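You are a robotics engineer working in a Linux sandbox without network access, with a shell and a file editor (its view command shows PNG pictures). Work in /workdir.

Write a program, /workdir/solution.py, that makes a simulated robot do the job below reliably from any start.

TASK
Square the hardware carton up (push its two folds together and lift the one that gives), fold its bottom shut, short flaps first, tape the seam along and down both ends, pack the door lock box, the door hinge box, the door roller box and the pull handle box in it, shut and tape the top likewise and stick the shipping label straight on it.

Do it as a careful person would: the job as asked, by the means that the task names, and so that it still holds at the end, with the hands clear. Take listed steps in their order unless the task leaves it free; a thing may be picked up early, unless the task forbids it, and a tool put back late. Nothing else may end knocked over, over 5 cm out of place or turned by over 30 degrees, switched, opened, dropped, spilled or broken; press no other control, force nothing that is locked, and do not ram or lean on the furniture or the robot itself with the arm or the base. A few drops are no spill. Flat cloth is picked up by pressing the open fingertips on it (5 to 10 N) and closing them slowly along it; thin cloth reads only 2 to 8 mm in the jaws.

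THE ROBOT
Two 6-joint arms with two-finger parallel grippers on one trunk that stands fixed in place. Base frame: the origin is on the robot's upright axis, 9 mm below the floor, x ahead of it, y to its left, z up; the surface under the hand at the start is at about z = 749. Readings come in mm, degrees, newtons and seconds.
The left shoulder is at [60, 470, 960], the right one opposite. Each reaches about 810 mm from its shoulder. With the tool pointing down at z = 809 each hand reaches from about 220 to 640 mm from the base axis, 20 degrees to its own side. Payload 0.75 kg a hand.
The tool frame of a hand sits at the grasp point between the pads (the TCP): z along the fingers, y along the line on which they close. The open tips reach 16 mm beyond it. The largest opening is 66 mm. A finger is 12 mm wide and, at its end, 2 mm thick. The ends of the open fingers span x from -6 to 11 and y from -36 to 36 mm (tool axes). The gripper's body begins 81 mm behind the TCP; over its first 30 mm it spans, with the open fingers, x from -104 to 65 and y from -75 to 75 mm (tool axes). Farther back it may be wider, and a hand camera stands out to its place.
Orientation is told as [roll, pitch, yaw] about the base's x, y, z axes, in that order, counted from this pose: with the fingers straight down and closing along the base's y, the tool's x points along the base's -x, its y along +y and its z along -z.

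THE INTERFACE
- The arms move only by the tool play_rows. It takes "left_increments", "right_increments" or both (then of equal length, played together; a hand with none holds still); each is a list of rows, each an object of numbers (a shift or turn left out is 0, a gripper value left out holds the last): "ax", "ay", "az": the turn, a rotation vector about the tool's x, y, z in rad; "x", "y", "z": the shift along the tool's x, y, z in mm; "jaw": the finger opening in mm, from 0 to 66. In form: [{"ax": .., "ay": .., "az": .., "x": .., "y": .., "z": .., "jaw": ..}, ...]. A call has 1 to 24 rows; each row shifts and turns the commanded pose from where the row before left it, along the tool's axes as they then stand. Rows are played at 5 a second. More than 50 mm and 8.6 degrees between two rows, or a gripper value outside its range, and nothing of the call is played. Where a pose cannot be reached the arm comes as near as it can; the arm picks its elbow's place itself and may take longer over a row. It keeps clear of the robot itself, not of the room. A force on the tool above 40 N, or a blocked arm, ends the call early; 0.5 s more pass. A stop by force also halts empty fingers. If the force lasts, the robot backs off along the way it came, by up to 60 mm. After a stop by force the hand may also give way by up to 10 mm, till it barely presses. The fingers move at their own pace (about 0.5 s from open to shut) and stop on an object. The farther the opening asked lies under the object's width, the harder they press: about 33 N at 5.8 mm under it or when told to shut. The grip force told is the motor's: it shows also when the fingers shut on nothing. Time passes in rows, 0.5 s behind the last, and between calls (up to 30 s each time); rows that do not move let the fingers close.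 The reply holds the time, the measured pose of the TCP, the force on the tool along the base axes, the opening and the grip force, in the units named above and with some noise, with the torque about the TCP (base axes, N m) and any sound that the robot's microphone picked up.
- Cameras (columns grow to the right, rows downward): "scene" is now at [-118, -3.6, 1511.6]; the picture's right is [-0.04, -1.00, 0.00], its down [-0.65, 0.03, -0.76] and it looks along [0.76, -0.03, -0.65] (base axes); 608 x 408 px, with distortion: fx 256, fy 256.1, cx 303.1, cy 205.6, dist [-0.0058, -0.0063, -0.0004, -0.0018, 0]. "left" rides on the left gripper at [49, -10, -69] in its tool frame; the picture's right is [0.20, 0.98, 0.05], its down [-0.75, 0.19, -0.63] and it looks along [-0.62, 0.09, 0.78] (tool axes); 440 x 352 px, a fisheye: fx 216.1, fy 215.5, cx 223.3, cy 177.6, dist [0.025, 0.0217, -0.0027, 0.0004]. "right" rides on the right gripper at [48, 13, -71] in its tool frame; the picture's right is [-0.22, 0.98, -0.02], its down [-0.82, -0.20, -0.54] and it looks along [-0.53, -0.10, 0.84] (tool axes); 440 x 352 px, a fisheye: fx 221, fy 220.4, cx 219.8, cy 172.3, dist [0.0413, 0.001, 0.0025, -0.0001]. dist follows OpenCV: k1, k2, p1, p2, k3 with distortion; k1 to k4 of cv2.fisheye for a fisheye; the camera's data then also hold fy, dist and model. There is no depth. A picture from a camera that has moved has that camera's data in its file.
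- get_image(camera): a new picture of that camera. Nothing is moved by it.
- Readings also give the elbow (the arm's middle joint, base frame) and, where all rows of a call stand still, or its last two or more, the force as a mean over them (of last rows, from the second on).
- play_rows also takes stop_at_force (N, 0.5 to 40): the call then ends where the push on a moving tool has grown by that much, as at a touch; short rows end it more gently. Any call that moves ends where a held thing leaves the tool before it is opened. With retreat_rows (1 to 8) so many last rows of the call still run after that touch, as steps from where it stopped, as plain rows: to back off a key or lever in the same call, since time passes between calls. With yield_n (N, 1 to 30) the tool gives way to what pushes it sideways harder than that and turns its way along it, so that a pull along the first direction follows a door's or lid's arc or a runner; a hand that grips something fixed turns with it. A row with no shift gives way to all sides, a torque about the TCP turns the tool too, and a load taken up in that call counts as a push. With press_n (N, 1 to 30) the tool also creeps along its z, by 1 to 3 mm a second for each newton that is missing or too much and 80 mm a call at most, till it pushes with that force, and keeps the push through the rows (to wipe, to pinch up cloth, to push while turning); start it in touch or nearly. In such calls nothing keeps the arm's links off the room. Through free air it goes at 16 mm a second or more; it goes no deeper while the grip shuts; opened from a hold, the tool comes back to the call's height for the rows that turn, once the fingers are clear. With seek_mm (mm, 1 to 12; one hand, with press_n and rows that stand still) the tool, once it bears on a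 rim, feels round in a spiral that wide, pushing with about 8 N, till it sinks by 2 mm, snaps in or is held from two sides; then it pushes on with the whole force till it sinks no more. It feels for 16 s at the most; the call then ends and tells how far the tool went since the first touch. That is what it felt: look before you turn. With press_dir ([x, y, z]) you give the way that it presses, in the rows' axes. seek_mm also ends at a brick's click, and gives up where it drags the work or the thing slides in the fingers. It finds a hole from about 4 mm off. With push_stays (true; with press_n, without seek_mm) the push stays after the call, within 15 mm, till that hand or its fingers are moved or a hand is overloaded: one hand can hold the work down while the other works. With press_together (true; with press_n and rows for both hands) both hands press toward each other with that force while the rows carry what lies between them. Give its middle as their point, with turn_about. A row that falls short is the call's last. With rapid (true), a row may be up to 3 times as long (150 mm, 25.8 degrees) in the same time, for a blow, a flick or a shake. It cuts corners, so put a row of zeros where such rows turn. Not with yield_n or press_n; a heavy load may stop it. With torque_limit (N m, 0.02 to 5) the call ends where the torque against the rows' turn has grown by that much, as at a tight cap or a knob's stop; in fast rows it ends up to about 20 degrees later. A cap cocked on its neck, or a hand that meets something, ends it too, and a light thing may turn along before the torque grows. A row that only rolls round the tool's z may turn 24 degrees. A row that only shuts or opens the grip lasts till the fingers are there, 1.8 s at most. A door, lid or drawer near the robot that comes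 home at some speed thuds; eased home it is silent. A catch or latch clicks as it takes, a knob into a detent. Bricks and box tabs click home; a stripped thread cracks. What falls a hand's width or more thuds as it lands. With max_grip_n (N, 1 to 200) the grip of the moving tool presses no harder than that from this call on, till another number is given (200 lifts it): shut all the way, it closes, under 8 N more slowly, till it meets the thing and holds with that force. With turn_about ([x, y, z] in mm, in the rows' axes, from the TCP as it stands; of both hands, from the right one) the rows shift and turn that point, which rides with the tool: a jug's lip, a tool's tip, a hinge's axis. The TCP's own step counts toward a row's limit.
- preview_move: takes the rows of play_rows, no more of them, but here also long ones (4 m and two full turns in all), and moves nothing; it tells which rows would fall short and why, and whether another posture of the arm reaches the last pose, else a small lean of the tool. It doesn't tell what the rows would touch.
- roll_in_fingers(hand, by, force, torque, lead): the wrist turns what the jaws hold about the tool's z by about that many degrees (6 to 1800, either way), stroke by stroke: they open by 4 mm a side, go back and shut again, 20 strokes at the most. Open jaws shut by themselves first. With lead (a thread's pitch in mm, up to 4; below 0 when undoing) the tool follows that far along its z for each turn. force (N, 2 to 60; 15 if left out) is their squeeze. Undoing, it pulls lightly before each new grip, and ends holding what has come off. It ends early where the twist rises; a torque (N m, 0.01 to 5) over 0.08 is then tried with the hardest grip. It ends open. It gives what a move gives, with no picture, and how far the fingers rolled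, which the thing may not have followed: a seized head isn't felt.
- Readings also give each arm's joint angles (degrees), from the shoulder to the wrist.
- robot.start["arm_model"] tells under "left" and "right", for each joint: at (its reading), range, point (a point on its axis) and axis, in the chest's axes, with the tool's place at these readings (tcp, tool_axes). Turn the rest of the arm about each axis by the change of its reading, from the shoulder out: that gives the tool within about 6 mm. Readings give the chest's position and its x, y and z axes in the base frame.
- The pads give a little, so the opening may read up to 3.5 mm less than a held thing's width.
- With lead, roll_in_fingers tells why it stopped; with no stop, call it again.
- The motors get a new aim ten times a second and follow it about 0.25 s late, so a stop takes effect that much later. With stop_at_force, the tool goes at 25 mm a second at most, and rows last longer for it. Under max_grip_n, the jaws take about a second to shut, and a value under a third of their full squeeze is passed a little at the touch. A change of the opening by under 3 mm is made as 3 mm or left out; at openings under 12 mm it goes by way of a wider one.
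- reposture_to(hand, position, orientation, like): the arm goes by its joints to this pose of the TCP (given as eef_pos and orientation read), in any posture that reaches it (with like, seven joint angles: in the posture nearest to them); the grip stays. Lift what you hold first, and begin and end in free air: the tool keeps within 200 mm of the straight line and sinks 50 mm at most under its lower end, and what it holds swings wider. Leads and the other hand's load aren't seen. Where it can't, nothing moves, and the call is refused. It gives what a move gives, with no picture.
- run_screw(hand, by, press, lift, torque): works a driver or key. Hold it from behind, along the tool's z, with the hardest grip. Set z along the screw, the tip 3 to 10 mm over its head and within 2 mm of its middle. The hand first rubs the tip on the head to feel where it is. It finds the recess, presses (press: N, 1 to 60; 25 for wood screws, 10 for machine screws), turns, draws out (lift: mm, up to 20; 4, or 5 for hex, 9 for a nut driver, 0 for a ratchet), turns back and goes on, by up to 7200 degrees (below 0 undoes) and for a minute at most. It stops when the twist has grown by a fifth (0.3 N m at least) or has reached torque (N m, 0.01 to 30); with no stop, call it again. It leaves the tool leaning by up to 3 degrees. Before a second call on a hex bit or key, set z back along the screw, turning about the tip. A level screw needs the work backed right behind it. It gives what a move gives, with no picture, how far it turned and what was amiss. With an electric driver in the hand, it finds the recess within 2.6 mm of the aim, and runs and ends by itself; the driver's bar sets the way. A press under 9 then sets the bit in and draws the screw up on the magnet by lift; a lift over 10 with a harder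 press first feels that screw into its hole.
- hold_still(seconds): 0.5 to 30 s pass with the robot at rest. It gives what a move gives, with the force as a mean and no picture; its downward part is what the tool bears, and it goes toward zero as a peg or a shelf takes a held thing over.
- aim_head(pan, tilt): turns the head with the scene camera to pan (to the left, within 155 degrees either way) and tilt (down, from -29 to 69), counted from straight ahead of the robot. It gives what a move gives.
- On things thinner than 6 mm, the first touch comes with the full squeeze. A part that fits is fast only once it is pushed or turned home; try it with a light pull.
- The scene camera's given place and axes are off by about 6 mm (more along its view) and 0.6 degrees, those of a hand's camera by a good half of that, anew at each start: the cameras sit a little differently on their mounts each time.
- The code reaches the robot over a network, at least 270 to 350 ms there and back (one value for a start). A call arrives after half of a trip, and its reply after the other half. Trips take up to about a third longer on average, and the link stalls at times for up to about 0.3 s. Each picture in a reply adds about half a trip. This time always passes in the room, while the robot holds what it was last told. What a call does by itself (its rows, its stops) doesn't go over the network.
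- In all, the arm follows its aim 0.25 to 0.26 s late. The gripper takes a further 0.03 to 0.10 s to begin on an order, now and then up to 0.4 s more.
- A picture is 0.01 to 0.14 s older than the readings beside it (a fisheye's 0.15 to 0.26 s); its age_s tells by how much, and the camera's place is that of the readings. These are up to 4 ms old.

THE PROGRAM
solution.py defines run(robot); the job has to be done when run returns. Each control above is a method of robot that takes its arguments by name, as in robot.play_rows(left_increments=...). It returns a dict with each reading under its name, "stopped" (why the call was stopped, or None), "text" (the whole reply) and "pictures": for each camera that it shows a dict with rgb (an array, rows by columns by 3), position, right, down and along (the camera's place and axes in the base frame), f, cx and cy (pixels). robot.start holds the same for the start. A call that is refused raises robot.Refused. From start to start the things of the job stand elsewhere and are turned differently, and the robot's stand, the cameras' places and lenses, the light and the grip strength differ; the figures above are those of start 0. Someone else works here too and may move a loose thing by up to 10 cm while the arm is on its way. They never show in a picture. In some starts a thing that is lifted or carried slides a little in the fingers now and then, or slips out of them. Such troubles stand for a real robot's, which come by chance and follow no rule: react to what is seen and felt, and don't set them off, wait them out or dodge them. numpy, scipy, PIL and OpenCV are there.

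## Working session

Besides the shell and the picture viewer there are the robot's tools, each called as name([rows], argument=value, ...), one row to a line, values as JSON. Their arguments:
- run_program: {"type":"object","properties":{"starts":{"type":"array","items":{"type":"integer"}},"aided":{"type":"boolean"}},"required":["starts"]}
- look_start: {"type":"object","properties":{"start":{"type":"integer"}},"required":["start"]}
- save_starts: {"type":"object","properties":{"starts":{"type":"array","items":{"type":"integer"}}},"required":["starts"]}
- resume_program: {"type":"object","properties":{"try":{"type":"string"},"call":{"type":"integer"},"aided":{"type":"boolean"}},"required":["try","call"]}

Start 0 reads:
time_s: 0.0
left_eef_pos: [361.9, 337.2, 1015.9]
left_orientation: [0.5, 1.0, -0.1]
left_ft_force: [-0.3, -0.4, 0.5]
left_ft_torque: [0.06, 0.01, 0.0]
left_finger_gap: 65.9
left_grip_force: 0.1
left_joint angles: [23.7, -4.2, 0.0, 103.4, 0.0, 81.9, 23.6]
left_elbow: [94.1, 454.9, 1263.9]
right_eef_pos: [349.2, -32.8, 954.5]
right_orientation: [-1.1, 0.7, 0.5]
right_ft_force: [0.0, 0.3, 0.2]
right_ft_torque: [-0.02, 0.01, -0.04]
right_finger_gap: 65.9
right_grip_force: 0.1
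right_joint angles: [56.5, 37.3, 0.0, 54.3, 0.0, 89.7, 56.0]
right_elbow: [186.0, -278.9, 1163.2]
chest position: [-0.1, 0.0, 959.9]
chest axes: [[1.0, 0.0, 0.0], [0.0, 1.0, 0.0], [0.0, 0.0, 1.0]]
head pan, tilt: [-2.3, 40.6]
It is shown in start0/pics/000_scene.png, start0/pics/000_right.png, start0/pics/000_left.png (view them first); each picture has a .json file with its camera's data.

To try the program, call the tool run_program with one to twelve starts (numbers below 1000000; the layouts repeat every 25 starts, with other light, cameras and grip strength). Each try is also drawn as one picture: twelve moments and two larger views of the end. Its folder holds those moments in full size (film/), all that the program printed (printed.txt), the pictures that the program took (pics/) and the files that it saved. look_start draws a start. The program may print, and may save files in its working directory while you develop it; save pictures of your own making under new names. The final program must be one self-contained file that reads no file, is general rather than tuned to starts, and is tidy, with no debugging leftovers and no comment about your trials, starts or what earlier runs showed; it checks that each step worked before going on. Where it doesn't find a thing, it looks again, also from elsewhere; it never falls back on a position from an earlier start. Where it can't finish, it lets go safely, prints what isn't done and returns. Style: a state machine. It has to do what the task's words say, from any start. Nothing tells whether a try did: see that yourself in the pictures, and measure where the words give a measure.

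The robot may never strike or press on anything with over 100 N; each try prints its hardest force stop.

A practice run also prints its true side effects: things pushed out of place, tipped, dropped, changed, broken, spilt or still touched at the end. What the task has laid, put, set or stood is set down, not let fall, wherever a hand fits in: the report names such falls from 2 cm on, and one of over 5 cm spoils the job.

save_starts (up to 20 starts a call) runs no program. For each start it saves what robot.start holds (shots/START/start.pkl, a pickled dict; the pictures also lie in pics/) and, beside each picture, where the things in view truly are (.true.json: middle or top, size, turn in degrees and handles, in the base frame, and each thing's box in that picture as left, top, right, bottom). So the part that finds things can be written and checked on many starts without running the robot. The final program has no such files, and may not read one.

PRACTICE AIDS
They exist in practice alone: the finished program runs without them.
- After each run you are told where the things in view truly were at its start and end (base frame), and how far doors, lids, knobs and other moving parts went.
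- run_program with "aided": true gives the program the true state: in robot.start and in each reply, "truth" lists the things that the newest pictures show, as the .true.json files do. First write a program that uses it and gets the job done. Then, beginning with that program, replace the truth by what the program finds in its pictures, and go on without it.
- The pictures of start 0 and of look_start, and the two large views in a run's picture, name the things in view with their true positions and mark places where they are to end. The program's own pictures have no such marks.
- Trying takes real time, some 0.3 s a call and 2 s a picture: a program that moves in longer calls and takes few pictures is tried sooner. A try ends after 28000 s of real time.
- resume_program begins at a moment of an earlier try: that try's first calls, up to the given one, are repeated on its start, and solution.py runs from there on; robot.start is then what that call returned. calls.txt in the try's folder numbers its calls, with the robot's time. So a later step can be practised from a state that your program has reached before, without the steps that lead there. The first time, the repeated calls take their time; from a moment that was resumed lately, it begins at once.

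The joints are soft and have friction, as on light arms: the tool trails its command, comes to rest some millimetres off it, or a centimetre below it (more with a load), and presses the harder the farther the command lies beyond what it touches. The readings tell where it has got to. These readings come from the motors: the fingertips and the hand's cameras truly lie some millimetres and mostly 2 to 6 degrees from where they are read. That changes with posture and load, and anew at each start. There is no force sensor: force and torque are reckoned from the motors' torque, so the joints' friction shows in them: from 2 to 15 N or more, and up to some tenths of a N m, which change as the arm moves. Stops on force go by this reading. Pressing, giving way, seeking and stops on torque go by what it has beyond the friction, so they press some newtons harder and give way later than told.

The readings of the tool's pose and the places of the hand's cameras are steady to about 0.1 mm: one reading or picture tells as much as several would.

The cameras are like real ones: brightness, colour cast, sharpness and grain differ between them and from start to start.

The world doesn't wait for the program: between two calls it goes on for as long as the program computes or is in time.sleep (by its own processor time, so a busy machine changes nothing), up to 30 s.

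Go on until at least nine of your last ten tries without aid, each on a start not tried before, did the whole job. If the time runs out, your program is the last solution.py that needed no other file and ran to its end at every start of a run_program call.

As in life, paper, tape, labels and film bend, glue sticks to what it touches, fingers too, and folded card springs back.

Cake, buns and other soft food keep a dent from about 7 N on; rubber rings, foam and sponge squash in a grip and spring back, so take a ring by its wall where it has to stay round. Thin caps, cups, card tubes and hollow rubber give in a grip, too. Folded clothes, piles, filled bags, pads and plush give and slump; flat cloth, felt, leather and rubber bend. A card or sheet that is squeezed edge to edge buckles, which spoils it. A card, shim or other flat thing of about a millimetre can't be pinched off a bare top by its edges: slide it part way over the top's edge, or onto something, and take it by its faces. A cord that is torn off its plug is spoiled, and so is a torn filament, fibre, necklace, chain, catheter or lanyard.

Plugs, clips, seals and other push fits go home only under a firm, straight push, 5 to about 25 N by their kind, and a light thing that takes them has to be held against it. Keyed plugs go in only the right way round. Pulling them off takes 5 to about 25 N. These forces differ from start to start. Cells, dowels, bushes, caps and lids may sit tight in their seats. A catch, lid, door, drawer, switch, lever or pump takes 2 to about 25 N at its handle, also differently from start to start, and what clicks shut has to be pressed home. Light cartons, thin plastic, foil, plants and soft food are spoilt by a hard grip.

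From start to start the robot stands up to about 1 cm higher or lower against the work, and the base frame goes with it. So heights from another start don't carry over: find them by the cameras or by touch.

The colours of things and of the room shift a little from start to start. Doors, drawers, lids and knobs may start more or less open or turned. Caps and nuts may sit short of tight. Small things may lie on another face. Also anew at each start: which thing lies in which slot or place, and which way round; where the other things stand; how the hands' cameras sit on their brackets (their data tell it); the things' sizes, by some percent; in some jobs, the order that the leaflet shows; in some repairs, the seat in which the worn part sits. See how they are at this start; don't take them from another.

```bash
cd /workdir; ls -laR . | head -50; cat start0/pics/*.json; nproc; free -g
```

```text
.:
total 16
drwxr-xr-x  4 agent agent 4096 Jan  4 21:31 .
drwxr-xr-x 22 root  root  4096 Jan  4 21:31 ..
drwxr-xr-x  2 agent agent 4096 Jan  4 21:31 pics
drwxr-xr-x  3 agent agent 4096 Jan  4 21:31 start0

./pics:
total 8
drwxr-xr-x 2 agent agent 4096 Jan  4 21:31 .
drwxr-xr-x 4 agent agent 4096 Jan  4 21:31 ..

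./start0:
total 12
drwxr-xr-x 3 agent agent 4096 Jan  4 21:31 .
drwxr-xr-x 4 agent agent 4096 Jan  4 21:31 ..
drwxr-xr-x 2 agent agent 4096 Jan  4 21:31 pics

./start0/pics:
total 868
drwxr-xr-x 2 agent agent   4096 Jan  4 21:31 .
drwxr-xr-x 3 agent agent   4096 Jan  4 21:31 ..
-rw-r--r-- 1 agent agent    272 Jan  1  1970 000_left.json
-rw-r--r-- 1 agent agent 225785 Jan  1  1970 000_left.png
-rw-r--r-- 1 agent agent    270 Jan  1  1970 000_right.json
-rw-r--r-- 1 agent agent 246004 Jan  1  1970 000_right.png
-rw-r--r-- 1 agent agent    276 Jan  1  1970 000_scene.json
-rw-r--r-- 1 agent agent 388538 Jan  1  1970 000_scene.png
{"position": [313.4, 325.7, 1084.1], "right": [-0.2023, 0.9788, -0.0334], "down": [0.7656, 0.1793, 0.6179], "along": [0.6108, 0.0993, -0.7856], "f": 216.1, "cx": 223.3, "cy": 177.6, "fy": 215.5, "dist": [0.025, 0.0217, -0.0027, 0.0004], "model": "fisheye", "age_s": 0.201}{"position": [302.2, -18.5, 1026.2], "right": [0.2113, 0.9775, 0.0012], "down": [0.825, -0.1791, 0.536], "along": [0.5242, -0.1122, -0.8442], "f": 221.0, "cx": 219.8, "cy": 172.3, "fy": 220.4, "dist": [0.0413, 0.001, 0.0025, -0.0001], "model": "fisheye", "age_s": 0.189}{"position": [-118.0, -3.6, 1511.6], "right": [-0.0408, -0.9992, 0.0], "down": [-0.6504, 0.0266, -0.7591], "along": [0.7585, -0.031, -0.651], "f": 256.0, "cx": 303.1, "cy": 205.6, "fy": 256.1, "dist": [-0.0058, -0.0063, -0.0004, -0.0018, 0], "model": "radial", "age_s": 0.092}2
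               total        used        free      shared  buff/cache   available
Mem:               3           0           3           0           0           3
Swap:              0           0           0
```

View /workdir/start0/pics/000_scene.png

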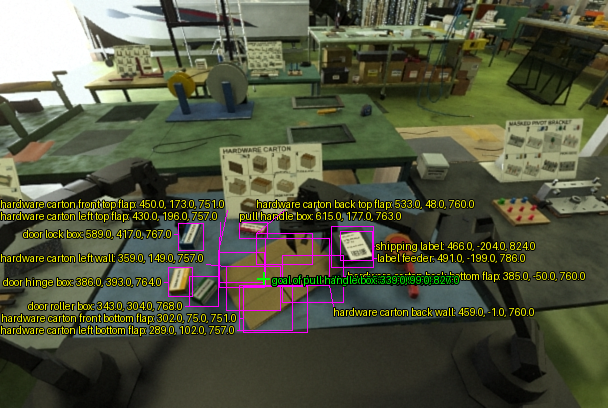

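View /workdir/start0/pics/000_right.png

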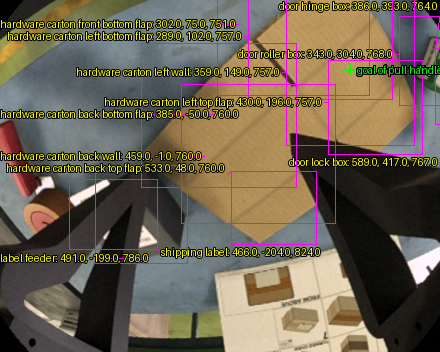

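View /workdir/start0/pics/000_left.png

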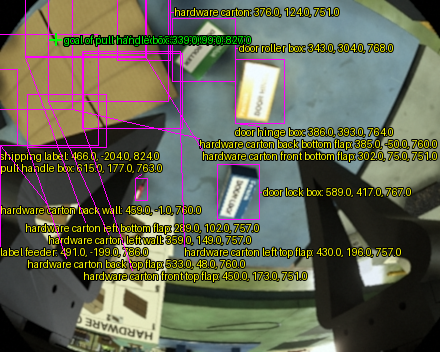

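save_starts(starts=[0,1,2,3,4,5,6,7,8,9,10,11,12,13,14,15,16,17,18,19])

```text
shots/0: start.pkl, pics/000_scene.true.json, pics/000_right.true.json, pics/000_left.true.json
shots/1: start.pkl, pics/000_scene.true.json, pics/000_right.true.json, pics/000_left.true.json
shots/2: start.pkl, pics/000_scene.true.json, pics/000_right.true.json, pics/000_left.true.json
shots/3: start.pkl, pics/000_scene.true.json, pics/000_right.true.json, pics/000_left.true.json
shots/4: start.pkl, pics/000_scene.true.json, pics/000_right.true.json, pics/000_left.true.json
shots/5: start.pkl, pics/000_scene.true.json, pics/000_right.true.json, pics/000_left.true.json
shots/6: start.pkl, pics/000_scene.true.json, pics/000_right.true.json, pics/000_left.true.json
shots/7: start.pkl, pics/000_scene.true.json, pics/000_right.true.json, pics/000_left.true.json
shots/8: start.pkl, pics/000_scene.true.json, pics/000_right.true.json, pics/000_left.true.json
shots/9: start.pkl, pics/000_scene.true.json, pics/000_right.true.json, pics/000_left.true.json
shots/10: start.pkl, pics/000_scene.true.json, pics/000_right.true.json, pics/000_left.true.json
shots/11: start.pkl, pics/000_scene.true.json, pics/000_right.true.json, pics/000_left.true.json
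shots/12: start.pkl, pics/000_scene.true.json, pics/000_right.true.json, pics/000_left.true.json
shots/13: start.pkl, pics/000_scene.true.json, pics/000_right.true.json, pics/000_left.true.json
shots/14: start.pkl, pics/000_scene.true.json, pics/000_right.true.json, pics/000_left.true.json
shots/15: start.pkl, pics/000_scene.true.json, pics/000_right.true.json, pics/000_left.true.json
shots/16: start.pkl, pics/000_scene.true.json, pics/000_right.true.json, pics/000_left.true.json
shots/17: start.pkl, pics/000_scene.true.json, pics/000_right.true.json, pics/000_left.true.json
shots/18: start.pkl, pics/000_scene.true.json, pics/000_right.true.json, pics/000_left.true.json
shots/19: start.pkl, pics/000_scene.true.json, pics/000_right.true.json, pics/000_left.true.json
```

```bash
cd /workdir; ls -R shots/0; python3 -c "
import json,pickle
d=json.load(open('shots/0/pics/000_scene.true.json'))
print(type(d))
for x in (d if isinstance(d,list) else d.items()): print(x)
s=pickle.load(open('shots/0/start.pkl','rb'))
for k,v in s.items():
    if k!='pictures': print(k,':',v)
for k,v in s['pictures'].items(): print(k,{a:(b if a!='rgb' else b.shape) for a,b in v.items()})
"; python3 -V; pip list 2>/dev/null
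```

```text
shots/0:
pics
start.pkl

shots/0/pics:
000_left.json
000_left.png
000_left.true.json
000_right.json
000_right.png
000_right.true.json
000_scene.json
000_scene.png
000_scene.true.json
<class 'dict'>
('time_s', 0.0)
('things', [{'name': 'hardware carton', 'centre': [376.0, 124.0, 751.0], 'size': [210.0, 101.0, 4.0], 'yaw': -56.0, 'tilt': 0, 'foot_top_z': [749.0, 752.0]}, {'name': 'door lock box', 'centre': [589.0, 417.0, 767.0], 'size': [112.0, 52.0, 36.0], 'yaw': 0.0, 'tilt': 0, 'foot_top_z': [749.0, 785.0], 'box': [178, 223, 203, 250]}, {'name': 'hardware carton inside', 'top': [339.0, 99.0, 827.0], 'size': [198.0, 138.0], 'yaw': -56.0}, {'name': 'door hinge box', 'centre': [386.0, 393.0, 764.0], 'size': [86.0, 50.0, 30.0], 'yaw': -174.0, 'tilt': 0, 'foot_top_z': [749.0, 779.0], 'box': [168, 267, 192, 296]}, {'name': 'door roller box', 'centre': [343.0, 304.0, 768.0], 'size': [74.0, 46.0, 38.0], 'yaw': -27.0, 'tilt': 0, 'foot_top_z': [749.0, 787.0], 'box': [189, 276, 218, 306]}, {'name': 'pull handle box', 'centre': [615.0, 177.0, 763.0], 'size': [104.0, 42.0, 28.0], 'yaw': 74.0, 'tilt': 0, 'foot_top_z': [749.0, 777.0], 'box': [239, 222, 267, 238]}, {'name': 'shipping label', 'centre': [466.0, -204.0, 824.0], 'size': [76.0, 114.0, 0.0], 'yaw': -78.0, 'tilt': 0, 'foot_top_z': [823.0, 825.0], 'box': [340, 231, 372, 260]}, {'name': 'hardware carton back bottom flap', 'centre': [385.0, -50.0, 760.0], 'handles': [[379.0, -95.0, 760.0]], 'moves': 'turns', 'axis': [0.55, -0.83, 0.0], 'pivot': [417.0, -29.0, 760.0], 'now': 0.0, 'shut_open': [90.0, 0.0], 'box': [282, 255, 343, 302]}, {'name': 'hardware carton back wall', 'centre': [459.0, -1.0, 760.0], 'moves': 'turns', 'axis': [-0.83, -0.55, 0.0], 'pivot': [517.0, -89.0, 758.0], 'now': 178.0, 'shut_open': [90.0, 0.0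], 'box': [265, 238, 329, 285]}, {'name': 'hardware carton front bottom flap', 'centre': [302.0, 75.0, 751.0], 'handles': [[258.0, 87.0, 751.0]], 'moves': 'turns', 'axis': [-0.55, 0.83, 0.0], 'pivot': [334.0, 96.0, 751.0], 'now': 0.0, 'shut_open': [90.0, 0.0], 'box': [243, 286, 307, 332]}, {'name': 'hardware carton left bottom flap', 'centre': [289.0, 102.0, 757.0], 'handles': [[277.0, 66.0, 758.0]], 'moves': 'turns', 'axis': [0.55, -0.83, 0.03], 'pivot': [320.0, 123.0, 757.0], 'now': 0.0, 'shut_open': [90.0, 0.0], 'box': [239, 285, 292, 330]}, {'name': 'hardware carton left wall', 'centre': [359.0, 149.0, 757.0], 'moves': 'turns', 'axis': [-0.83, -0.55, 0.0], 'pivot': [401.0, 87.0, 758.0], 'now': 2.0, 'shut_open': [90.0, 0.0], 'box': [226, 266, 280, 310]}, {'name': 'label feeder', 'centre': [491.0, -199.0, 786.0], 'size': [120.0, 118.0, 75.0], 'yaw': -78.0, 'tilt': 0, 'foot_top_z': [749.0, 824.0], 'box': [331, 226, 373, 267]}, {'name': 'hardware carton back top flap', 'centre': [533.0, 48.0, 760.0], 'handles': [[558.0, 64.0, 760.0]], 'moves': 'turns', 'axis': [-0.55, 0.83, 0.0], 'pivot': [501.0, 27.0, 760.0], 'now': 0.0, 'shut_open': [90.0, 0.0], 'box': [256, 233, 312, 264]}, {'name': 'hardware carton left top flap', 'centre': [430.0, 196.0, 757.0], 'handles': [[455.0, 212.0, 757.0]], 'moves': 'turns', 'axis': [-0.55, 0.83, -0.03], 'pivot': [398.0, 175.0, 757.0], 'now': 0.0, 'shut_open': [90.0, 0.0], 'box': [219, 252, 264, 287]}, {'name': 'hardware carton front top flap', 'centre': [450.0, 173.0, 751.0], 'handles': [[475.0, 189.0, 751.0]], 'moves': 'turns', 'axis': [0.55, -0.83, 0.0], 'pivot': [418.0, 152.0, 751.0], 'now': 0.0, 'shut_open': [90.0, 0.0], 'box': [218, 252, 265, 282]}])
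stopped : None
text : time_s: 0.0
left_eef_pos: [361.9, 337.2, 1015.9]
left_orientation: [0.5, 1.0, -0.1]
left_ft_force: [-0.3, -0.4, 0.5]
left_ft_torque: [0.06, 0.01, 0.0]
left_finger_gap: 65.9
left_grip_force: 0.1
left_joint angles: [23.7, -4.2, 0.0, 103.4, 0.0, 81.9, 23.6]
left_elbow: [94.1, 454.9, 1263.9]
right_eef_pos: [349.2, -32.8, 954.5]
right_orientation: [-1.1, 0.7, 0.5]
right_ft_force: [0.0, 0.3, 0.2]
right_ft_torque: [-0.02, 0.01, -0.04]
right_finger_gap: 65.9
right_grip_force: 0.1
right_joint angles: [56.5, 37.3, 0.0, 54.3, 0.0, 89.7, 56.0]
right_elbow: [186.0, -278.9, 1163.2]
chest position: [-0.1, 0.0, 959.9]
chest axes: [[1.0, 0.0, 0.0], [0.0, 1.0, 0.0], [0.0, 0.0, 1.0]]
head pan, tilt: [-2.3, 40.6]
time_s : 0.0
left_eef_pos : [361.9, 337.2, 1015.9]
left_orientation : [0.5, 1.0, -0.1]
left_ft_force : [-0.3, -0.4, 0.5]
left_ft_torque : [0.06, 0.01, 0.0]
left_finger_gap : 65.9
left_grip_force : 0.1
left_joint angles : [23.7, -4.2, 0.0, 103.4, 0.0, 81.9, 23.6]
left_elbow : [94.1, 454.9, 1263.9]
right_eef_pos : [349.2, -32.8, 954.5]
right_orientation : [-1.1, 0.7, 0.5]
right_ft_force : [0.0, 0.3, 0.2]
right_ft_torque : [-0.02, 0.01, -0.04]
right_finger_gap : 65.9
right_grip_force : 0.1
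right_joint angles : [56.5, 37.3, 0.0, 54.3, 0.0, 89.7, 56.0]
right_elbow : [186.0, -278.9, 1163.2]
chest position : [-0.1, 0.0, 959.9]
chest axes : [[1.0, 0.0, 0.0], [0.0, 1.0, 0.0], [0.0, 0.0, 1.0]]
head pan, tilt : [-2.3, 40.6]
arm_model : {'left': {'at': [23.74, -4.18, 0.0, 103.39, -0.02, 81.89, 23.57], 'range': [[-175.0, 175.0], [-104.0, 70.0], [0.0, 0.0], [2.0, 178.0], [-175.0, 175.0], [-105.0, 126.0], [-175.0, 175.0]], 'point': [[60.0, 470.0, -48.1], [60.0, 470.0, 0.0], [60.0, 470.0, 0.0], [94.3, 454.9, 303.5], [275.0, 375.4, 271.6], [365.4, 335.7, 255.6], [363.6, 336.5, 150.8]], 'axis': [[0.0, 0.0, -1.0], [0.4026, 0.9154, 0.0], [0.0, 0.0, 0.0], [0.4026, 0.9154, 0.0], [-0.9036, 0.3974, 0.16], [0.4026, 0.9154, 0.0003], [0.0174, -0.0079, 0.9998]], 'slides': [False, False, False, False, False, False, False], 'tcp': [362.0, 337.3, 55.8], 'tool_axes': [[-0.9999, 0.002, 0.0166], [0.0022, 1.0, 0.0079], [-0.0166, 0.0079, -0.9998]]}, 'right': {'at': [56.51, 37.3, 0.0, 54.34, 0.03, 89.72, 55.97], 'range': [[-175.0, 175.0], [-104.0, 70.0], [0.0, 0.0], [2.0, 178.0], [-175.0, 175.0], [-105.0, 126.0], [-175.0, 175.0]], 'point': [[60.0, -470.0, -48.0], [60.0, -470.0, 0.0], [60.0, -470.0, 0.0], [186.4, -278.9, 202.6], [296.7, -112.1, 196.8], [351.9, -28.8, 194.0], [350.5, -30.8, 89.3]], 'axis': [[0.0, 0.0, 1.0], [-0.834, 0.5517, 0.0], [0.0, 0.0, 0.0], [-0.834, 0.5517, 0.0], [0.5515, 0.8337, -0.0286], [-0.834, 0.5517, 0.0006], [-0.0135, -0.0194, -0.9997]], 'slides': [False, False, False, False, False, False, False], 'tcp': [349.3, -32.6, -5.7], 'tool_axes': [[-0.9999, -0.0085, 0.0129], [-0.0087, 0.9998, -0.0193], [-0.0127, -0.0194, -0.9997]]}}
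scene {'position': array([-118. ,   -3.6, 1511.6]), 'right': array([-0.0408, -0.9992,  0.    ]), 'down': array([-0.6504,  0.0266, -0.7591]), 'along': array([ 0.7585, -0.031 , -0.651 ]), 'f': 256.0, 'cx': 303.1, 'cy': 205.6, 'fy': 256.1, 'dist': array([-0.0058, -0.0063, -0.0004, -0.0018,  0.    ]), 'model': 'radial', 'age_s': 0.092, 'rgb': (408, 608, 3)}
right {'position': array([ 302.2,  -18.5, 1026.2]), 'right': array([0.2113, 0.9775, 0.0012]), 'down': array([ 0.825 , -0.1791,  0.536 ]), 'along': array([ 0.5242, -0.1122, -0.8442]), 'f': 221.0, 'cx': 219.8, 'cy': 172.3, 'fy': 220.4, 'dist': array([ 0.0413,  0.001 ,  0.0025, -0.0001]), 'model': 'fisheye', 'age_s': 0.189, 'rgb': (352, 440, 3)}
left {'position': array([ 313.4,  325.7, 1084.1]), 'right': array([-0.2023,  0.9788, -0.0334]), 'down': array([0.7656, 0.1793, 0.6179]), 'along': array([ 0.6108,  0.0993, -0.7856]), 'f': 216.1, 'cx': 223.3, 'cy': 177.6, 'fy': 215.5, 'dist': array([ 0.025 ,  0.0217, -0.0027,  0.0004]), 'model': 'fisheye', 'age_s': 0.201, 'rgb': (352, 440, 3)}
Python 3.13.15
```

```bash
cd /workdir; python3 -c "
import numpy,scipy,cv2,PIL;print(numpy.__version__,scipy.__version__,cv2.__version__,PIL.__version__)
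import importlib
for m in ['matplotlib','mujoco','torch','sklearn','skimage','numba']:
    try: importlib.import_module(m); print(m,'yes')
    except Exception as e: print(m,'no')
"
mkdir -p v; python3 -c "
import cv2,numpy as np
im=cv2.imread('shots/0/pics/000_scene.png')
cv2.imwrite('v/a.png',cv2.resize(im[130:350,140:460],None,fx=4,fy=4,interpolation=cv2.INTER_CUBIC))
ims=[cv2.imread(f'shots/{i}/pics/000_scene.png')[130:370,110:490] for i in range(20)]
cv2.imwrite('v/b.png',np.vstack([np.hstack(ims[i*4:i*4+4]) for i in range(5)]))
"
```

```text
2.3.5 1.16.1 4.12.0 12.3.0
matplotlib no
mujoco yes
torch no
sklearn no
skimage no
numba no
```

View /workdir/v/a.png

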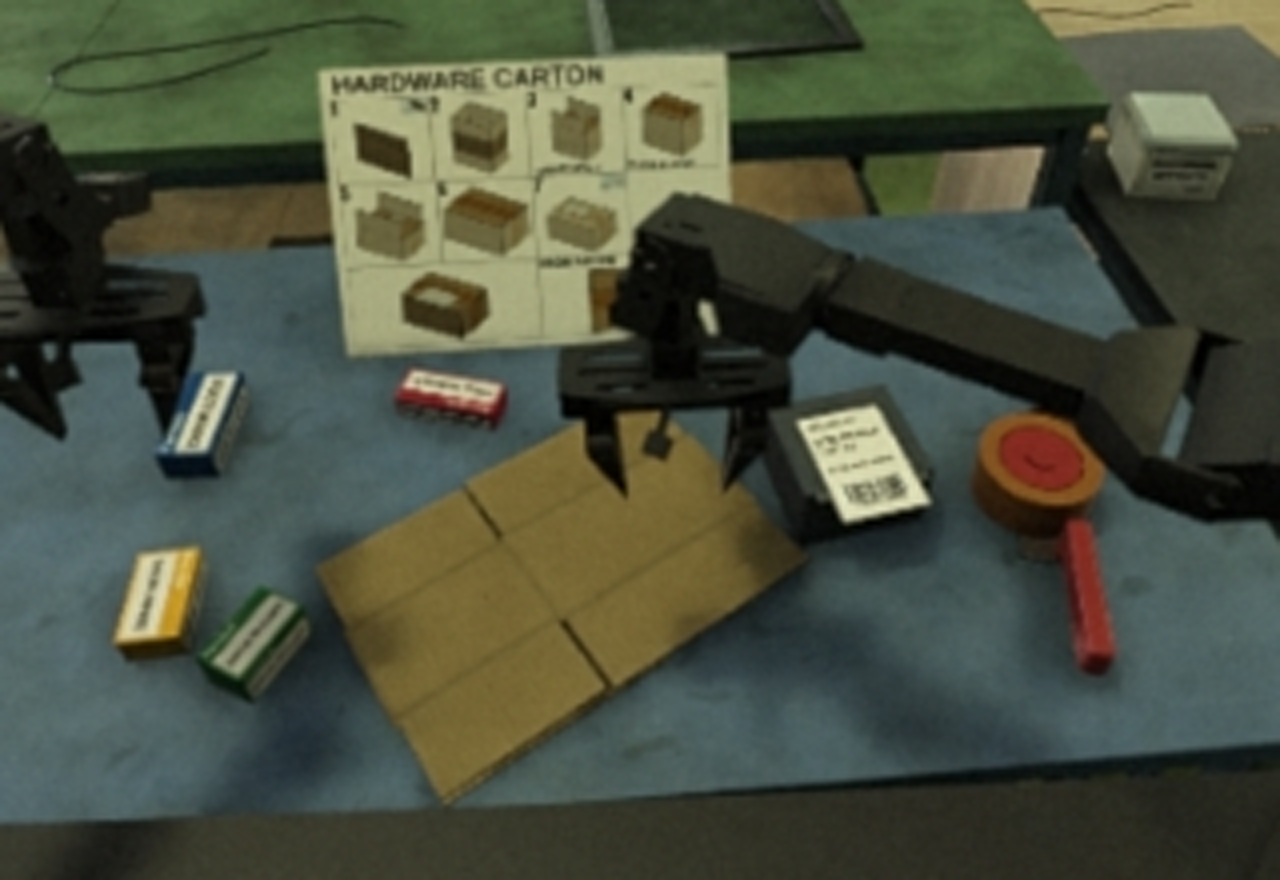

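View /workdir/v/b.png

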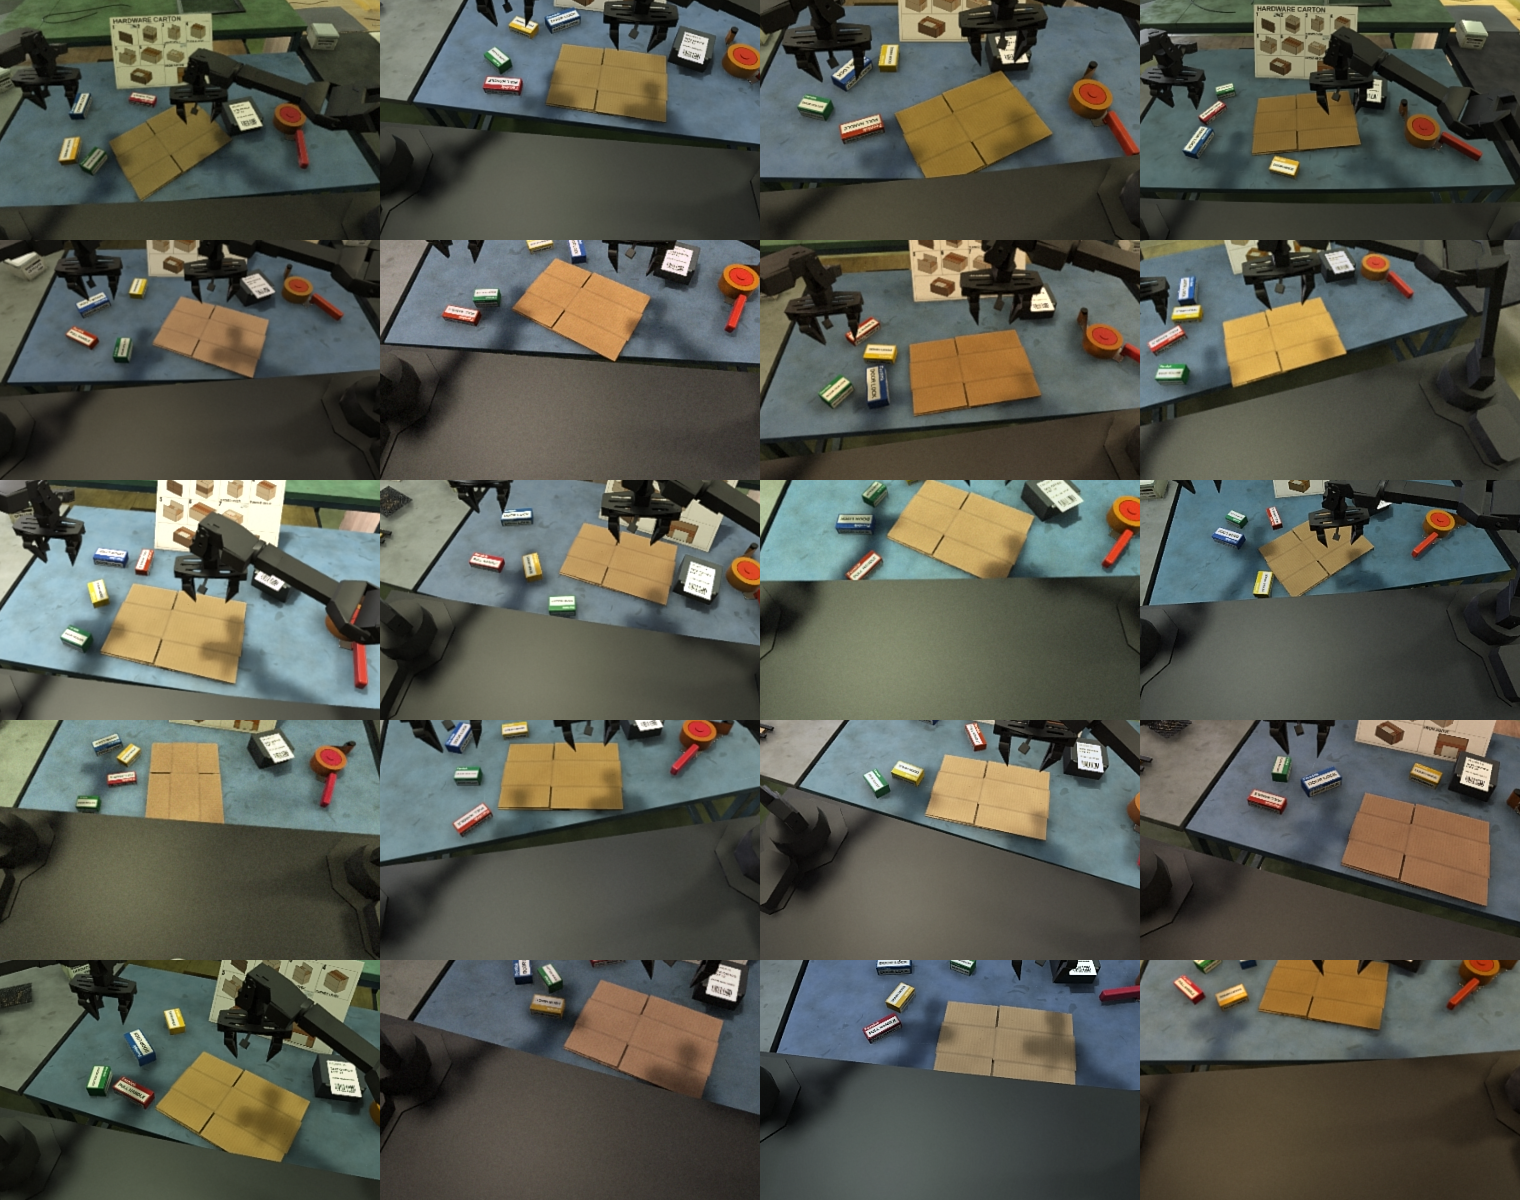

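```bash
cd /workdir; python3 -c "
import json,pickle,numpy as np
for i in range(20):
    T={}
    for c in ['scene','left','right']:
        for t in json.load(open(f'shots/{i}/pics/000_{c}.true.json'))['things']: T[t['name']]=t
    s=pickle.load(open(f'shots/{i}/start.pkl','rb'))
    print('==',i,s['head pan, tilt'],s['pictures']['scene']['position'],s['pictures']['scene']['f'],s['pictures']['scene']['rgb'].shape,s['left_eef_pos'],s['right_eef_pos'],s['chest position'])
    for n,t in T.items():
        if 'size' in t and 'inside' not in n: print('  ',n[:18],[int(v) for v in t['centre']],[int(v) for v in t['size']],int(t['yaw']),t['tilt'],end=';')
    print()
"

```

```text
== 0 [-2.3, 40.6] [-118.    -3.6 1511.6] 256.0 (408, 608, 3) [361.9, 337.2, 1015.9] [349.2, -32.8, 954.5] [-0.1, 0.0, 959.9]
   hardware carton [376, 124, 751] [210, 101, 4] -56 0;   door lock box [589, 417, 767] [112, 52, 36] 0 0;   door hinge box [386, 393, 764] [86, 50, 30] -174 0;   door roller box [343, 304, 768] [74, 46, 38] -27 0;   pull handle box [615, 177, 763] [104, 42, 28] 74 0;   shipping label [466, -204, 824] [76, 114, 0] -78 0;   label feeder [491, -199, 786] [120, 118, 75] -78 0;
== 1 [4.8, 54.2] [-130.9    6.4 1491.9] 291.0 (408, 608, 3) [365.4, 203.7, 1036.6] [341.3, -87.9, 1005.7] [-0.0, -0.1, 960.3]
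   door lock box [670, 123, 765] [120, 56, 39] -58 0;   door hinge box [623, 259, 762] [92, 54, 32] 69 0;   door roller box [460, 313, 767] [80, 49, 41] 51 0;   pull handle box [365, 274, 761] [112, 45, 30] 90 0;   shipping label [521, -309, 821] [76, 114, 0] -109 0;   label feeder [545, -318, 784] [120, 118, 75] -109 0;
== 2 [-6.0, 48.4] [-125.2   -8.5 1499.9] 326.6 (408, 608, 3) [323.9, 142.5, 1026.8] [309.9, -170.6, 1052.2] [0.0, 0.1, 960.0]
   hardware carton [334, -81, 742] [210, 101, 4] -70 0;   door lock box [576, 182, 759] [121, 56, 39] 140 0;   door hinge box [625, 70, 756] [93, 54, 32] -6 0;   door roller box [448, 276, 761] [80, 50, 41] -110 0;   pull handle box [367, 143, 755] [112, 45, 30] 104 0;   shipping label [567, -304, 815] [76, 114, 0] -91 0;   label feeder [593, -304, 778] [120, 118, 75] -91 0;
== 3 [-0.1, 40.2] [-1.1770e+02 -1.0000e-01  1.5122e+03] 272.7 (408, 608, 3) [365.8, 383.9, 991.3] [350.2, -20.9, 991.3] [0.0, 0.1, 960.1]
   door lock box [404, 428, 761] [104, 48, 33] 166 0;   door hinge box [318, 133, 759] [80, 46, 28] -104 0;   door roller box [641, 407, 762] [69, 43, 35] 114 0;   pull handle box [534, 424, 758] [96, 39, 26] 147 0;   shipping label [601, -153, 820] [76, 114, 0] -100 0;   label feeder [626, -158, 782] [120, 118, 75] -100 0;   red tape gun [432, -348, 774] [307, 125, 58] 50 0;
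== 4 [-4.5, 51.7] [-128.2   -6.3 1495.3] 256.6 (408, 608, 3) [367.1, 200.2, 1010.5] [337.0, -101.4, 1003.7] [0.0, -0.0, 960.0]
   door lock box [569, 319, 766] [116, 54, 37] 121 0;   door hinge box [648, 151, 763] [89, 52, 31] 168 0;   door roller box [347, 186, 767] [77, 48, 39] -6 0;   pull handle box [414, 334, 762] [108, 43, 29] -121 0;   shipping label [566, -314, 823] [76, 114, 0] -70 0;   label feeder [591, -305, 785] [120, 118, 75] -70 0;
== 5 [4.7, 56.2] [-133.2    6.1 1489.2] 291.6 (408, 608, 3) [360.9, 343.9, 983.4] [346.1, -59.8, 988.8] [-0.0, -0.1, 960.0]
   door lock box [633, 101, 768] [110, 51, 35] -165 0;   door hinge box [649, 233, 765] [85, 49, 30] -65 0;   door roller box [395, 355, 769] [73, 45, 37] 97 0;   pull handle box [326, 415, 764] [102, 41, 28] 83 0;   shipping label [549, -227, 825] [76, 114, 0] -107 0;   label feeder [574, -235, 787] [120, 118, 75] -107 0;   red tape gun [476, -419, 779] [307, 125, 58] -27 0;
== 6 [-8.5, 44.8] [-122.3  -12.7 1505.1] 302.7 (408, 608, 3) [371.3, 190.2, 996.9] [314.1, -162.7, 1068.5] [0.1, 0.0, 960.0]
   hardware carton [407, -51, 751] [210, 101, 4] -89 0;   door lock box [377, 148, 768] [117, 54, 38] -174 0;   door hinge box [493, 143, 765] [90, 52, 31] 78 0;   door roller box [375, 259, 769] [77, 48, 40] -44 0;   pull handle box [602, 204, 764] [109, 44, 29] -48 0;   shipping label [609, -394, 824] [76, 114, 0] -93 0;
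== 7 [-15.7, 51.4] [-130.7  -21.4 1495.6] 276.6 (408, 608, 3) [341.3, 242.0, 1011.8] [279.9, -68.1, 1053.5] [0.1, -0.0, 960.0]
   hardware carton [399, 17, 751] [210, 101, 4] -87 0;   door lock box [693, 240, 769] [118, 55, 38] 177 0;   door hinge box [576, 241, 765] [91, 53, 32] 81 0;   door roller box [345, 280, 770] [78, 49, 40] -104 0;   pull handle box [482, 303, 764] [110, 44, 30] 116 0;   shipping label [639, -331, 825] [76, 114, 0] -88 0;
== 8 [7.1, 42.6] [-120.2   10.7 1508.5] 322.9 (408, 608, 3) [388.1, 361.3, 993.2] [349.6, 0.4, 949.7] [0.1, -0.1, 960.0]
   hardware carton [402, 158, 746] [210, 101, 4] -98 0;   door lock box [634, 340, 762] [107, 50, 34] 86 0;   door hinge box [479, 336, 759] [82, 48, 29] 29 0;   door roller box [316, 345, 763] [71, 44, 36] -107 0;   pull handle box [629, 223, 758] [99, 40, 27] 177 0;   shipping label [563, -188, 820] [76, 114, 0] -123 0;   label feeder [585, -202, 782] [120, 118, 75] -123 0;
== 9 [9.4, 51.3] [-128.6   13.  1495.9] 277.3 (408, 608, 3) [370.6, 328.0, 1012.1] [284.1, -46.7, 1055.6] [-0.3, 0.0, 960.0]
   hardware carton [482, 33, 735] [210, 101, 4] -101 0;   door lock box [600, 368, 752] [118, 55, 38] -75 0;   door hinge box [379, 249, 749] [91, 53, 32] -155 0;   door roller box [252, 121, 753] [78, 49, 40] 102 0;   pull handle box [374, 407, 748] [110, 44, 30] -94 0;   shipping label [374, -277, 808] [76, 114, 0] -106 0;   label feeder [399, -284, 770] [120, 118, 75] -106 0;
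== 10 [-0.9, 59.5] [-1.3690e+02 -1.1000e+00  1.4851e+03] 318.6 (408, 608, 3) [431.7, 276.7, 991.5] [277.5, -76.9, 1053.1] [-0.1, -0.0, 960.0]
   hardware carton [424, 27, 733] [210, 101, 4] -118 0;   door lock box [397, 265, 748] [104, 48, 33] 88 0;   door hinge box [592, 95, 746] [80, 46, 28] 115 0;   door roller box [508, 221, 749] [69, 43, 35] 148 0;   pull handle box [255, 223, 745] [97, 39, 26] -40 0;   shipping label [454, -318, 807] [76, 114, 0] -61 0;   label feeder [477, -305, 769] [120, 118, 75] -61 0;
== 11 [-4.9, 54.3] [-131.1   -6.5 1491.6] 247.2 (408, 608, 3) [420.7, 282.1, 1043.4] [278.8, -70.3, 950.9] [-0.1, -0.1, 960.1]
   hardware carton [365, 53, 746] [210, 101, 4] -58 0;   door lock box [466, 315, 761] [108, 50, 35] 66 0;   door hinge box [262, 170, 758] [83, 48, 29] -8 0;   door roller box [558, 298, 762] [71, 44, 37] 58 0;   pull handle box [559, 150, 757] [100, 40, 27] 18 0;   shipping label [590, -266, 819] [76, 114, 0] -65 0;   label feeder [613, -255, 781] [120, 118, 75] -65 0;
== 12 [4.7, 60.5] [-138.3    5.6 1483.9] 258.5 (408, 608, 3) [430.2, 380.1, 1031.5] [376.9, -641.0, 931.4] [-0.0, 0.1, 959.9]
   door lock box [512, 333, 752] [106, 49, 34] 121 0;   door hinge box [468, 240, 750] [81, 47, 28] -30 0;   door roller box [250, 337, 753] [70, 43, 36] -87 0;   pull handle box [359, 246, 749] [98, 40, 26] 104 0;   shipping label [497, -287, 811] [76, 114, 0] -68 0;   red tape gun [452, -480, 764] [307, 125, 58] -23 0;   label feeder [521, -277, 773] [120, 118, 75] -68 0;
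== 13 [-8.1, 55.7] [-133.   -10.5 1489.9] 305.4 (408, 608, 3) [315.9, 158.8, 1057.4] [336.2, -104.2, 995.2] [-0.1, -0.0, 959.9]
   door lock box [640, 269, 767] [108, 50, 35] -22 0;   door hinge box [646, 86, 764] [83, 48, 29] -88 0;   door roller box [470, 232, 768] [71, 44, 37] -98 0;   pull handle box [317, 214, 763] [100, 41, 27] 124 0;   shipping label [586, -340, 824] [76, 114, 0] -86 0;   label feeder [612, -338, 787] [120, 118, 75] -86 0;
== 14 [17.9, 56.7] [-137.    22.5 1488.6] 289.0 (408, 608, 3) [353.7, 363.6, 1084.0] [286.8, -0.9, 1034.5] [0.0, 0.1, 960.0]
   hardware carton [389, 129, 747] [210, 101, 4] -86 0;   door lock box [673, 380, 765] [119, 55, 38] -101 0;   door hinge box [380, 326, 762] [91, 53, 32] 84 0;   door roller box [310, 403, 766] [78, 49, 40] -126 0;   pull handle box [612, 161, 761] [110, 45, 30] -146 0;   shipping label [582, -216, 821] [76, 114, 0] -84 0;
== 15 [16.0, 49.8] [-129.1   22.3 1497.9] 335.5 (408, 608, 3) [402.0, 217.2, 999.6] [349.1, -690.3, 1061.7] [-0.0, 0.1, 960.1]
   hardware carton [409, -17, 742] [210, 101, 4] -93 0;   door lock box [533, 213, 758] [112, 52, 36] -46 0;   door hinge box [650, -86, 755] [86, 50, 30] -104 0;   door roller box [548, 345, 759] [74, 46, 38] -171 0;   pull handle box [418, 340, 754] [104, 42, 28] 86 0;   shipping label [640, -219, 815] [76, 114, 0] -99 0;   red tape gun [554, -476, 769] [307, 125, 58] 82 0;
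== 16 [10.9, 47.4] [-125.2   15.8 1501.4] 316.9 (408, 608, 3) [405.1, 348.6, 973.1] [350.2, -4.9, 972.3] [0.1, -0.0, 960.0]
   hardware carton [384, 85, 737] [210, 101, 4] -112 0;   door lock box [504, 335, 754] [121, 56, 39] 42 0;   door hinge box [644, 256, 751] [93, 54, 32] -153 0;   door roller box [353, 406, 755] [80, 50, 41] -172 0;   pull handle box [337, 298, 750] [112, 45, 30] -109 0;   shipping label [459, -271, 810] [76, 114, 0] -87 0;   label feeder [485, -270, 772] [120, 118, 75] -87 0;
== 17 [17.0, 60.1] [-140.5   20.4 1484.4] 334.9 (408, 608, 3) [378.5, 278.7, 1006.9] [285.9, -32.4, 1055.1] [0.2, 0.1, 960.0]
   hardware carton [372, 48, 739] [210, 101, 4] -98 0;   door lock box [483, 363, 755] [110, 51, 35] 25 0;   door hinge box [367, 244, 752] [84, 49, 29] 95 0;   door roller box [461, 269, 756] [73, 45, 37] 46 0;   pull handle box [597, 134, 751] [102, 41, 27] -58 0;   shipping label [538, -192, 812] [76, 114, 0] -94 0;   label feeder [564, -194, 775] [120, 118, 75] -94 0;
== 18 [6.7, 57.7] [-135.2    8.4 1487.3] 321.5 (408, 608, 3) [356.7, 218.3, 1003.8] [335.9, -106.3, 997.4] [0.1, -0.0, 960.1]
   hardware carton [320, 0, 733] [210, 101, 4] -92 0;   door lock box [562, 281, 748] [105, 49, 34] -80 0;   door hinge box [438, 234, 745] [81, 47, 28] 158 0;   door roller box [588, 69, 749] [70, 43, 36] -110 0;   pull handle box [330, 262, 744] [98, 40, 26] -49 0;   shipping label [587, -270, 806] [76, 114, 0] -83 0;   label feeder [613, -267, 769] [120, 118, 75] -83 0;
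== 19 [-4.7, 58.1] [-135.3   -5.9 1486.9] 308.7 (408, 608, 3) [395.2, 334.6, 1056.0] [282.2, -58.6, 1042.0] [0.0, 0.1, 960.1]
   hardware carton [498, 33, 746] [210, 101, 4] -106 0;   door lock box [630, 218, 762] [109, 51, 35] -163 0;   door hinge box [448, 242, 759] [84, 49, 29] 114 0;   door roller box [602, 334, 763] [72, 45, 37] 137 0;   pull handle box [491, 377, 758] [101, 41, 27] -136 0;   shipping label [565, -292, 819] [76, 114, 0] -124 0;
```

look_start(start=2)

```text
time_s: 0.0
left_eef_pos: [323.9, 142.5, 1026.8]
left_orientation: [1.0, 0.9, -0.2]
left_ft_force: [-0.6, -0.5, 0.6]
left_ft_torque: [0.01, 0.01, -0.04]
left_finger_gap: 65.9
left_grip_force: 0.0
left_joint angles: [51.1, 13.0, 0.0, 79.4, 0.1, 89.0, 50.9]
left_elbow: [139.0, 371.9, 1239.0]
right_eef_pos: [309.9, -170.6, 1052.2]
right_orientation: [-0.9, 0.9, 0.2]
right_ft_force: [0.8, -0.1, 0.5]
right_ft_torque: [0.01, 0.05, 0.01]
right_finger_gap: 65.9
right_grip_force: 0.1
right_joint angles: [50.1, 6.7, 0.0, 83.1, 0.1, 91.5, 49.8]
right_elbow: [120.0, -398.0, 1251.0]
chest position: [0.0, 0.1, 960.0]
chest axes: [[1.0, -0.0005, 0.0], [0.0005, 1.0, 0.0], [0.0, 0.0, 1.0]]
head pan, tilt: [-6.0, 48.4]
pictures: runs/002_start2/pics/000_scene.png, runs/002_start2/pics/000_right.png, runs/002_start2/pics/000_left.png
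```

```bash
cd /workdir; python3 -c "
import json,pickle,numpy as np
for i in [3,12,15]:
    T={}
    for c in ['scene','left','right']:
        for t in json.load(open(f'shots/{i}/pics/000_{c}.true.json'))['things']: T[t['name']]=t
    print('==',i)
    for n,t in T.items():
        if 'door' in n or 'pull' in n: continue
        t.pop('box',None);print(t)
import cv2
ims=[cv2.resize(cv2.imread(f'shots/{i}/pics/000_right.png'),None,fx=1.8,fy=1.8,interpolation=cv2.INTER_CUBIC)[::-1,::-1] for i in [0,12,15,6]]
cv2.imwrite('v/b.png',np.vstack([np.hstack(ims[i*2:i*2+2]) for i in range(2)]))
"

```

```text
== 3
{'name': 'hardware carton inside', 'top': [460.0, 154.0, 823.0], 'size': [198.0, 138.0], 'yaw': -84.0}
{'name': 'shipping label', 'centre': [601.0, -153.0, 820.0], 'size': [76.0, 114.0, 0.0], 'yaw': -100.0, 'tilt': 0, 'foot_top_z': [819.0, 821.0]}
{'name': 'hardware carton back bottom flap', 'centre': [433.0, 0.0, 756.0], 'handles': [[407.0, -37.0, 756.0]], 'moves': 'turns', 'axis': [0.11, -0.99, 0.0], 'pivot': [471.0, 4.0, 756.0], 'now': 0.0, 'shut_open': [90.0, 0.0]}
{'name': 'hardware carton back wall', 'centre': [521.0, 10.0, 756.0], 'moves': 'turns', 'axis': [-0.99, -0.11, 0.0], 'pivot': [533.0, -95.0, 754.0], 'now': 178.0, 'shut_open': [90.0, 0.0]}
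{'name': 'hardware carton front bottom flap', 'centre': [416.0, 149.0, 746.0], 'handles': [[383.0, 179.0, 746.0]], 'moves': 'turns', 'axis': [-0.11, 0.99, 0.0], 'pivot': [454.0, 153.0, 746.0], 'now': 0.0, 'shut_open': [90.0, 0.0]}
{'name': 'hardware carton left bottom flap', 'centre': [417.0, 179.0, 753.0], 'handles': [[390.0, 152.0, 754.0]], 'moves': 'turns', 'axis': [0.11, -0.99, 0.03], 'pivot': [455.0, 183.0, 753.0], 'now': 0.0, 'shut_open': [90.0, 0.0]}
{'name': 'hardware carton left wall', 'centre': [501.0, 189.0, 753.0], 'moves': 'turns', 'axis': [-0.99, -0.11, 0.0], 'pivot': [510.0, 114.0, 754.0], 'now': 2.0, 'shut_open': [90.0, 0.0]}
{'name': 'hardware carton back top flap', 'centre': [609.0, 19.0, 756.0], 'handles': [[639.0, 23.0, 756.0]], 'moves': 'turns', 'axis': [-0.11, 0.99, 0.0], 'pivot': [571.0, 15.0, 756.0], 'now': 0.0, 'shut_open': [90.0, 0.0]}
{'name': 'label feeder', 'centre': [626.0, -158.0, 782.0], 'size': [120.0, 118.0, 75.0], 'yaw': -100.0, 'tilt': 0, 'foot_top_z': [745.0, 820.0]}
{'name': 'hardware carton left top flap', 'centre': [586.0, 198.0, 753.0], 'handles': [[615.0, 201.0, 753.0]], 'moves': 'turns', 'axis': [-0.11, 0.99, -0.03], 'pivot': [548.0, 194.0, 753.0], 'now': 0.0, 'shut_open': [90.0, 0.0]}
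{'name': 'red tape gun', 'centre': [432.0, -348.0, 774.0], 'size': [307.0, 125.0, 58.0], 'yaw': 50.0, 'tilt': 0, 'foot_top_z': [745.0, 803.0], 'handles': [[384.0, -430.0, 774.0]]}
== 12
{'name': 'hardware carton inside', 'top': [447.0, 76.0, 814.0], 'size': [198.0, 138.0], 'yaw': -176.0}
{'name': 'shipping label', 'centre': [497.0, -287.0, 811.0], 'size': [76.0, 114.0, 0.0], 'yaw': -68.0, 'tilt': 0, 'foot_top_z': [810.0, 811.0]}
{'name': 'red tape gun', 'centre': [452.0, -480.0, 764.0], 'size': [307.0, 125.0, 58.0], 'yaw': -23.0, 'tilt': 0, 'foot_top_z': [735.0, 793.0], 'handles': [[359.0, -460.0, 764.0]]}
{'name': 'hardware carton left bottom flap', 'centre': [474.0, 119.0, 744.0], 'handles': [[448.0, 147.0, 744.0]], 'moves': 'turns', 'axis': [-1.0, -0.07, 0.03], 'pivot': [477.0, 80.0, 744.0], 'now': 0.0, 'shut_open': [90.0, 0.0]}
{'name': 'hardware carton front bottom flap', 'centre': [444.0, 120.0, 737.0], 'handles': [[476.0, 152.0, 737.0]], 'moves': 'turns', 'axis': [1.0, 0.07, 0.0], 'pivot': [447.0, 82.0, 737.0], 'now': 0.0, 'shut_open': [90.0, 0.0]}
{'name': 'hardware carton back bottom flap', 'centre': [295.0, 110.0, 746.0], 'handles': [[259.0, 137.0, 746.0]], 'moves': 'turns', 'axis': [-1.0, -0.07, 0.0], 'pivot': [297.0, 72.0, 746.0], 'now': 0.0, 'shut_open': [90.0, 0.0]}
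{'name': 'label feeder', 'centre': [521.0, -277.0, 773.0], 'size': [120.0, 118.0, 75.0], 'yaw': -68.0, 'tilt': 0, 'foot_top_z': [735.0, 810.0]}
{'name': 'hardware carton right bottom flap', 'centre': [265.0, 104.0, 740.0], 'handles': [[287.0, 135.0, 739.0]], 'moves': 'turns', 'axis': [1.0, 0.07, -0.03], 'pivot': [267.0, 66.0, 740.0], 'now': -0.0, 'shut_open': [90.0, 0.0]}
== 15
{'name': 'hardware carton', 'centre': [409.0, -17.0, 742.0], 'size': [210.0, 101.0, 4.0], 'yaw': -93.0, 'tilt': 0, 'foot_top_z': [740.0, 743.0]}
{'name': 'hardware carton inside', 'top': [365.0, -15.0, 818.0], 'size': [198.0, 138.0], 'yaw': -93.0}
{'name': 'shipping label', 'centre': [640.0, -219.0, 815.0], 'size': [76.0, 114.0, 0.0], 'yaw': -99.0, 'tilt': 0, 'foot_top_z': [814.0, 816.0]}
{'name': 'hardware carton left wall', 'centre': [411.0, 13.0, 748.0], 'moves': 'turns', 'axis': [-1.0, 0.05, 0.0], 'pivot': [407.0, -62.0, 749.0], 'now': 2.0, 'shut_open': [90.0, 0.0]}
{'name': 'hardware carton left bottom flap', 'centre': [326.0, 17.0, 748.0], 'handles': [[295.0, -6.0, 749.0]], 'moves': 'turns', 'axis': [-0.05, -1.0, 0.03], 'pivot': [364.0, 15.0, 748.0], 'now': 0.0, 'shut_open': [90.0, 0.0]}
{'name': 'hardware carton left top flap', 'centre': [495.0, 9.0, 748.0], 'handles': [[525.0, 8.0, 748.0]], 'moves': 'turns', 'axis': [0.05, 1.0, -0.03], 'pivot': [457.0, 11.0, 748.0], 'now': 0.0, 'shut_open': [90.0, 0.0]}
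{'name': 'hardware carton front bottom flap', 'centre': [321.0, -13.0, 742.0], 'handles': [[292.0, 22.0, 742.0]], 'moves': 'turns', 'axis': [0.05, 1.0, 0.0], 'pivot': [359.0, -15.0, 742.0], 'now': 0.0, 'shut_open': [90.0, 0.0]}
{'name': 'hardware carton front top flap', 'centre': [498.0, -21.0, 742.0], 'handles': [[528.0, -23.0, 742.0]], 'moves': 'turns', 'axis': [-0.05, -1.0, 0.0], 'pivot': [460.0, -20.0, 742.0], 'now': 0.0, 'shut_open': [90.0, 0.0]}
{'name': 'red tape gun', 'centre': [554.0, -476.0, 769.0], 'size': [307.0, 125.0, 58.0], 'yaw': 82.0, 'tilt': 0, 'foot_top_z': [740.0, 798.0], 'handles': [[558.0, -571.0, 769.0]]}
```

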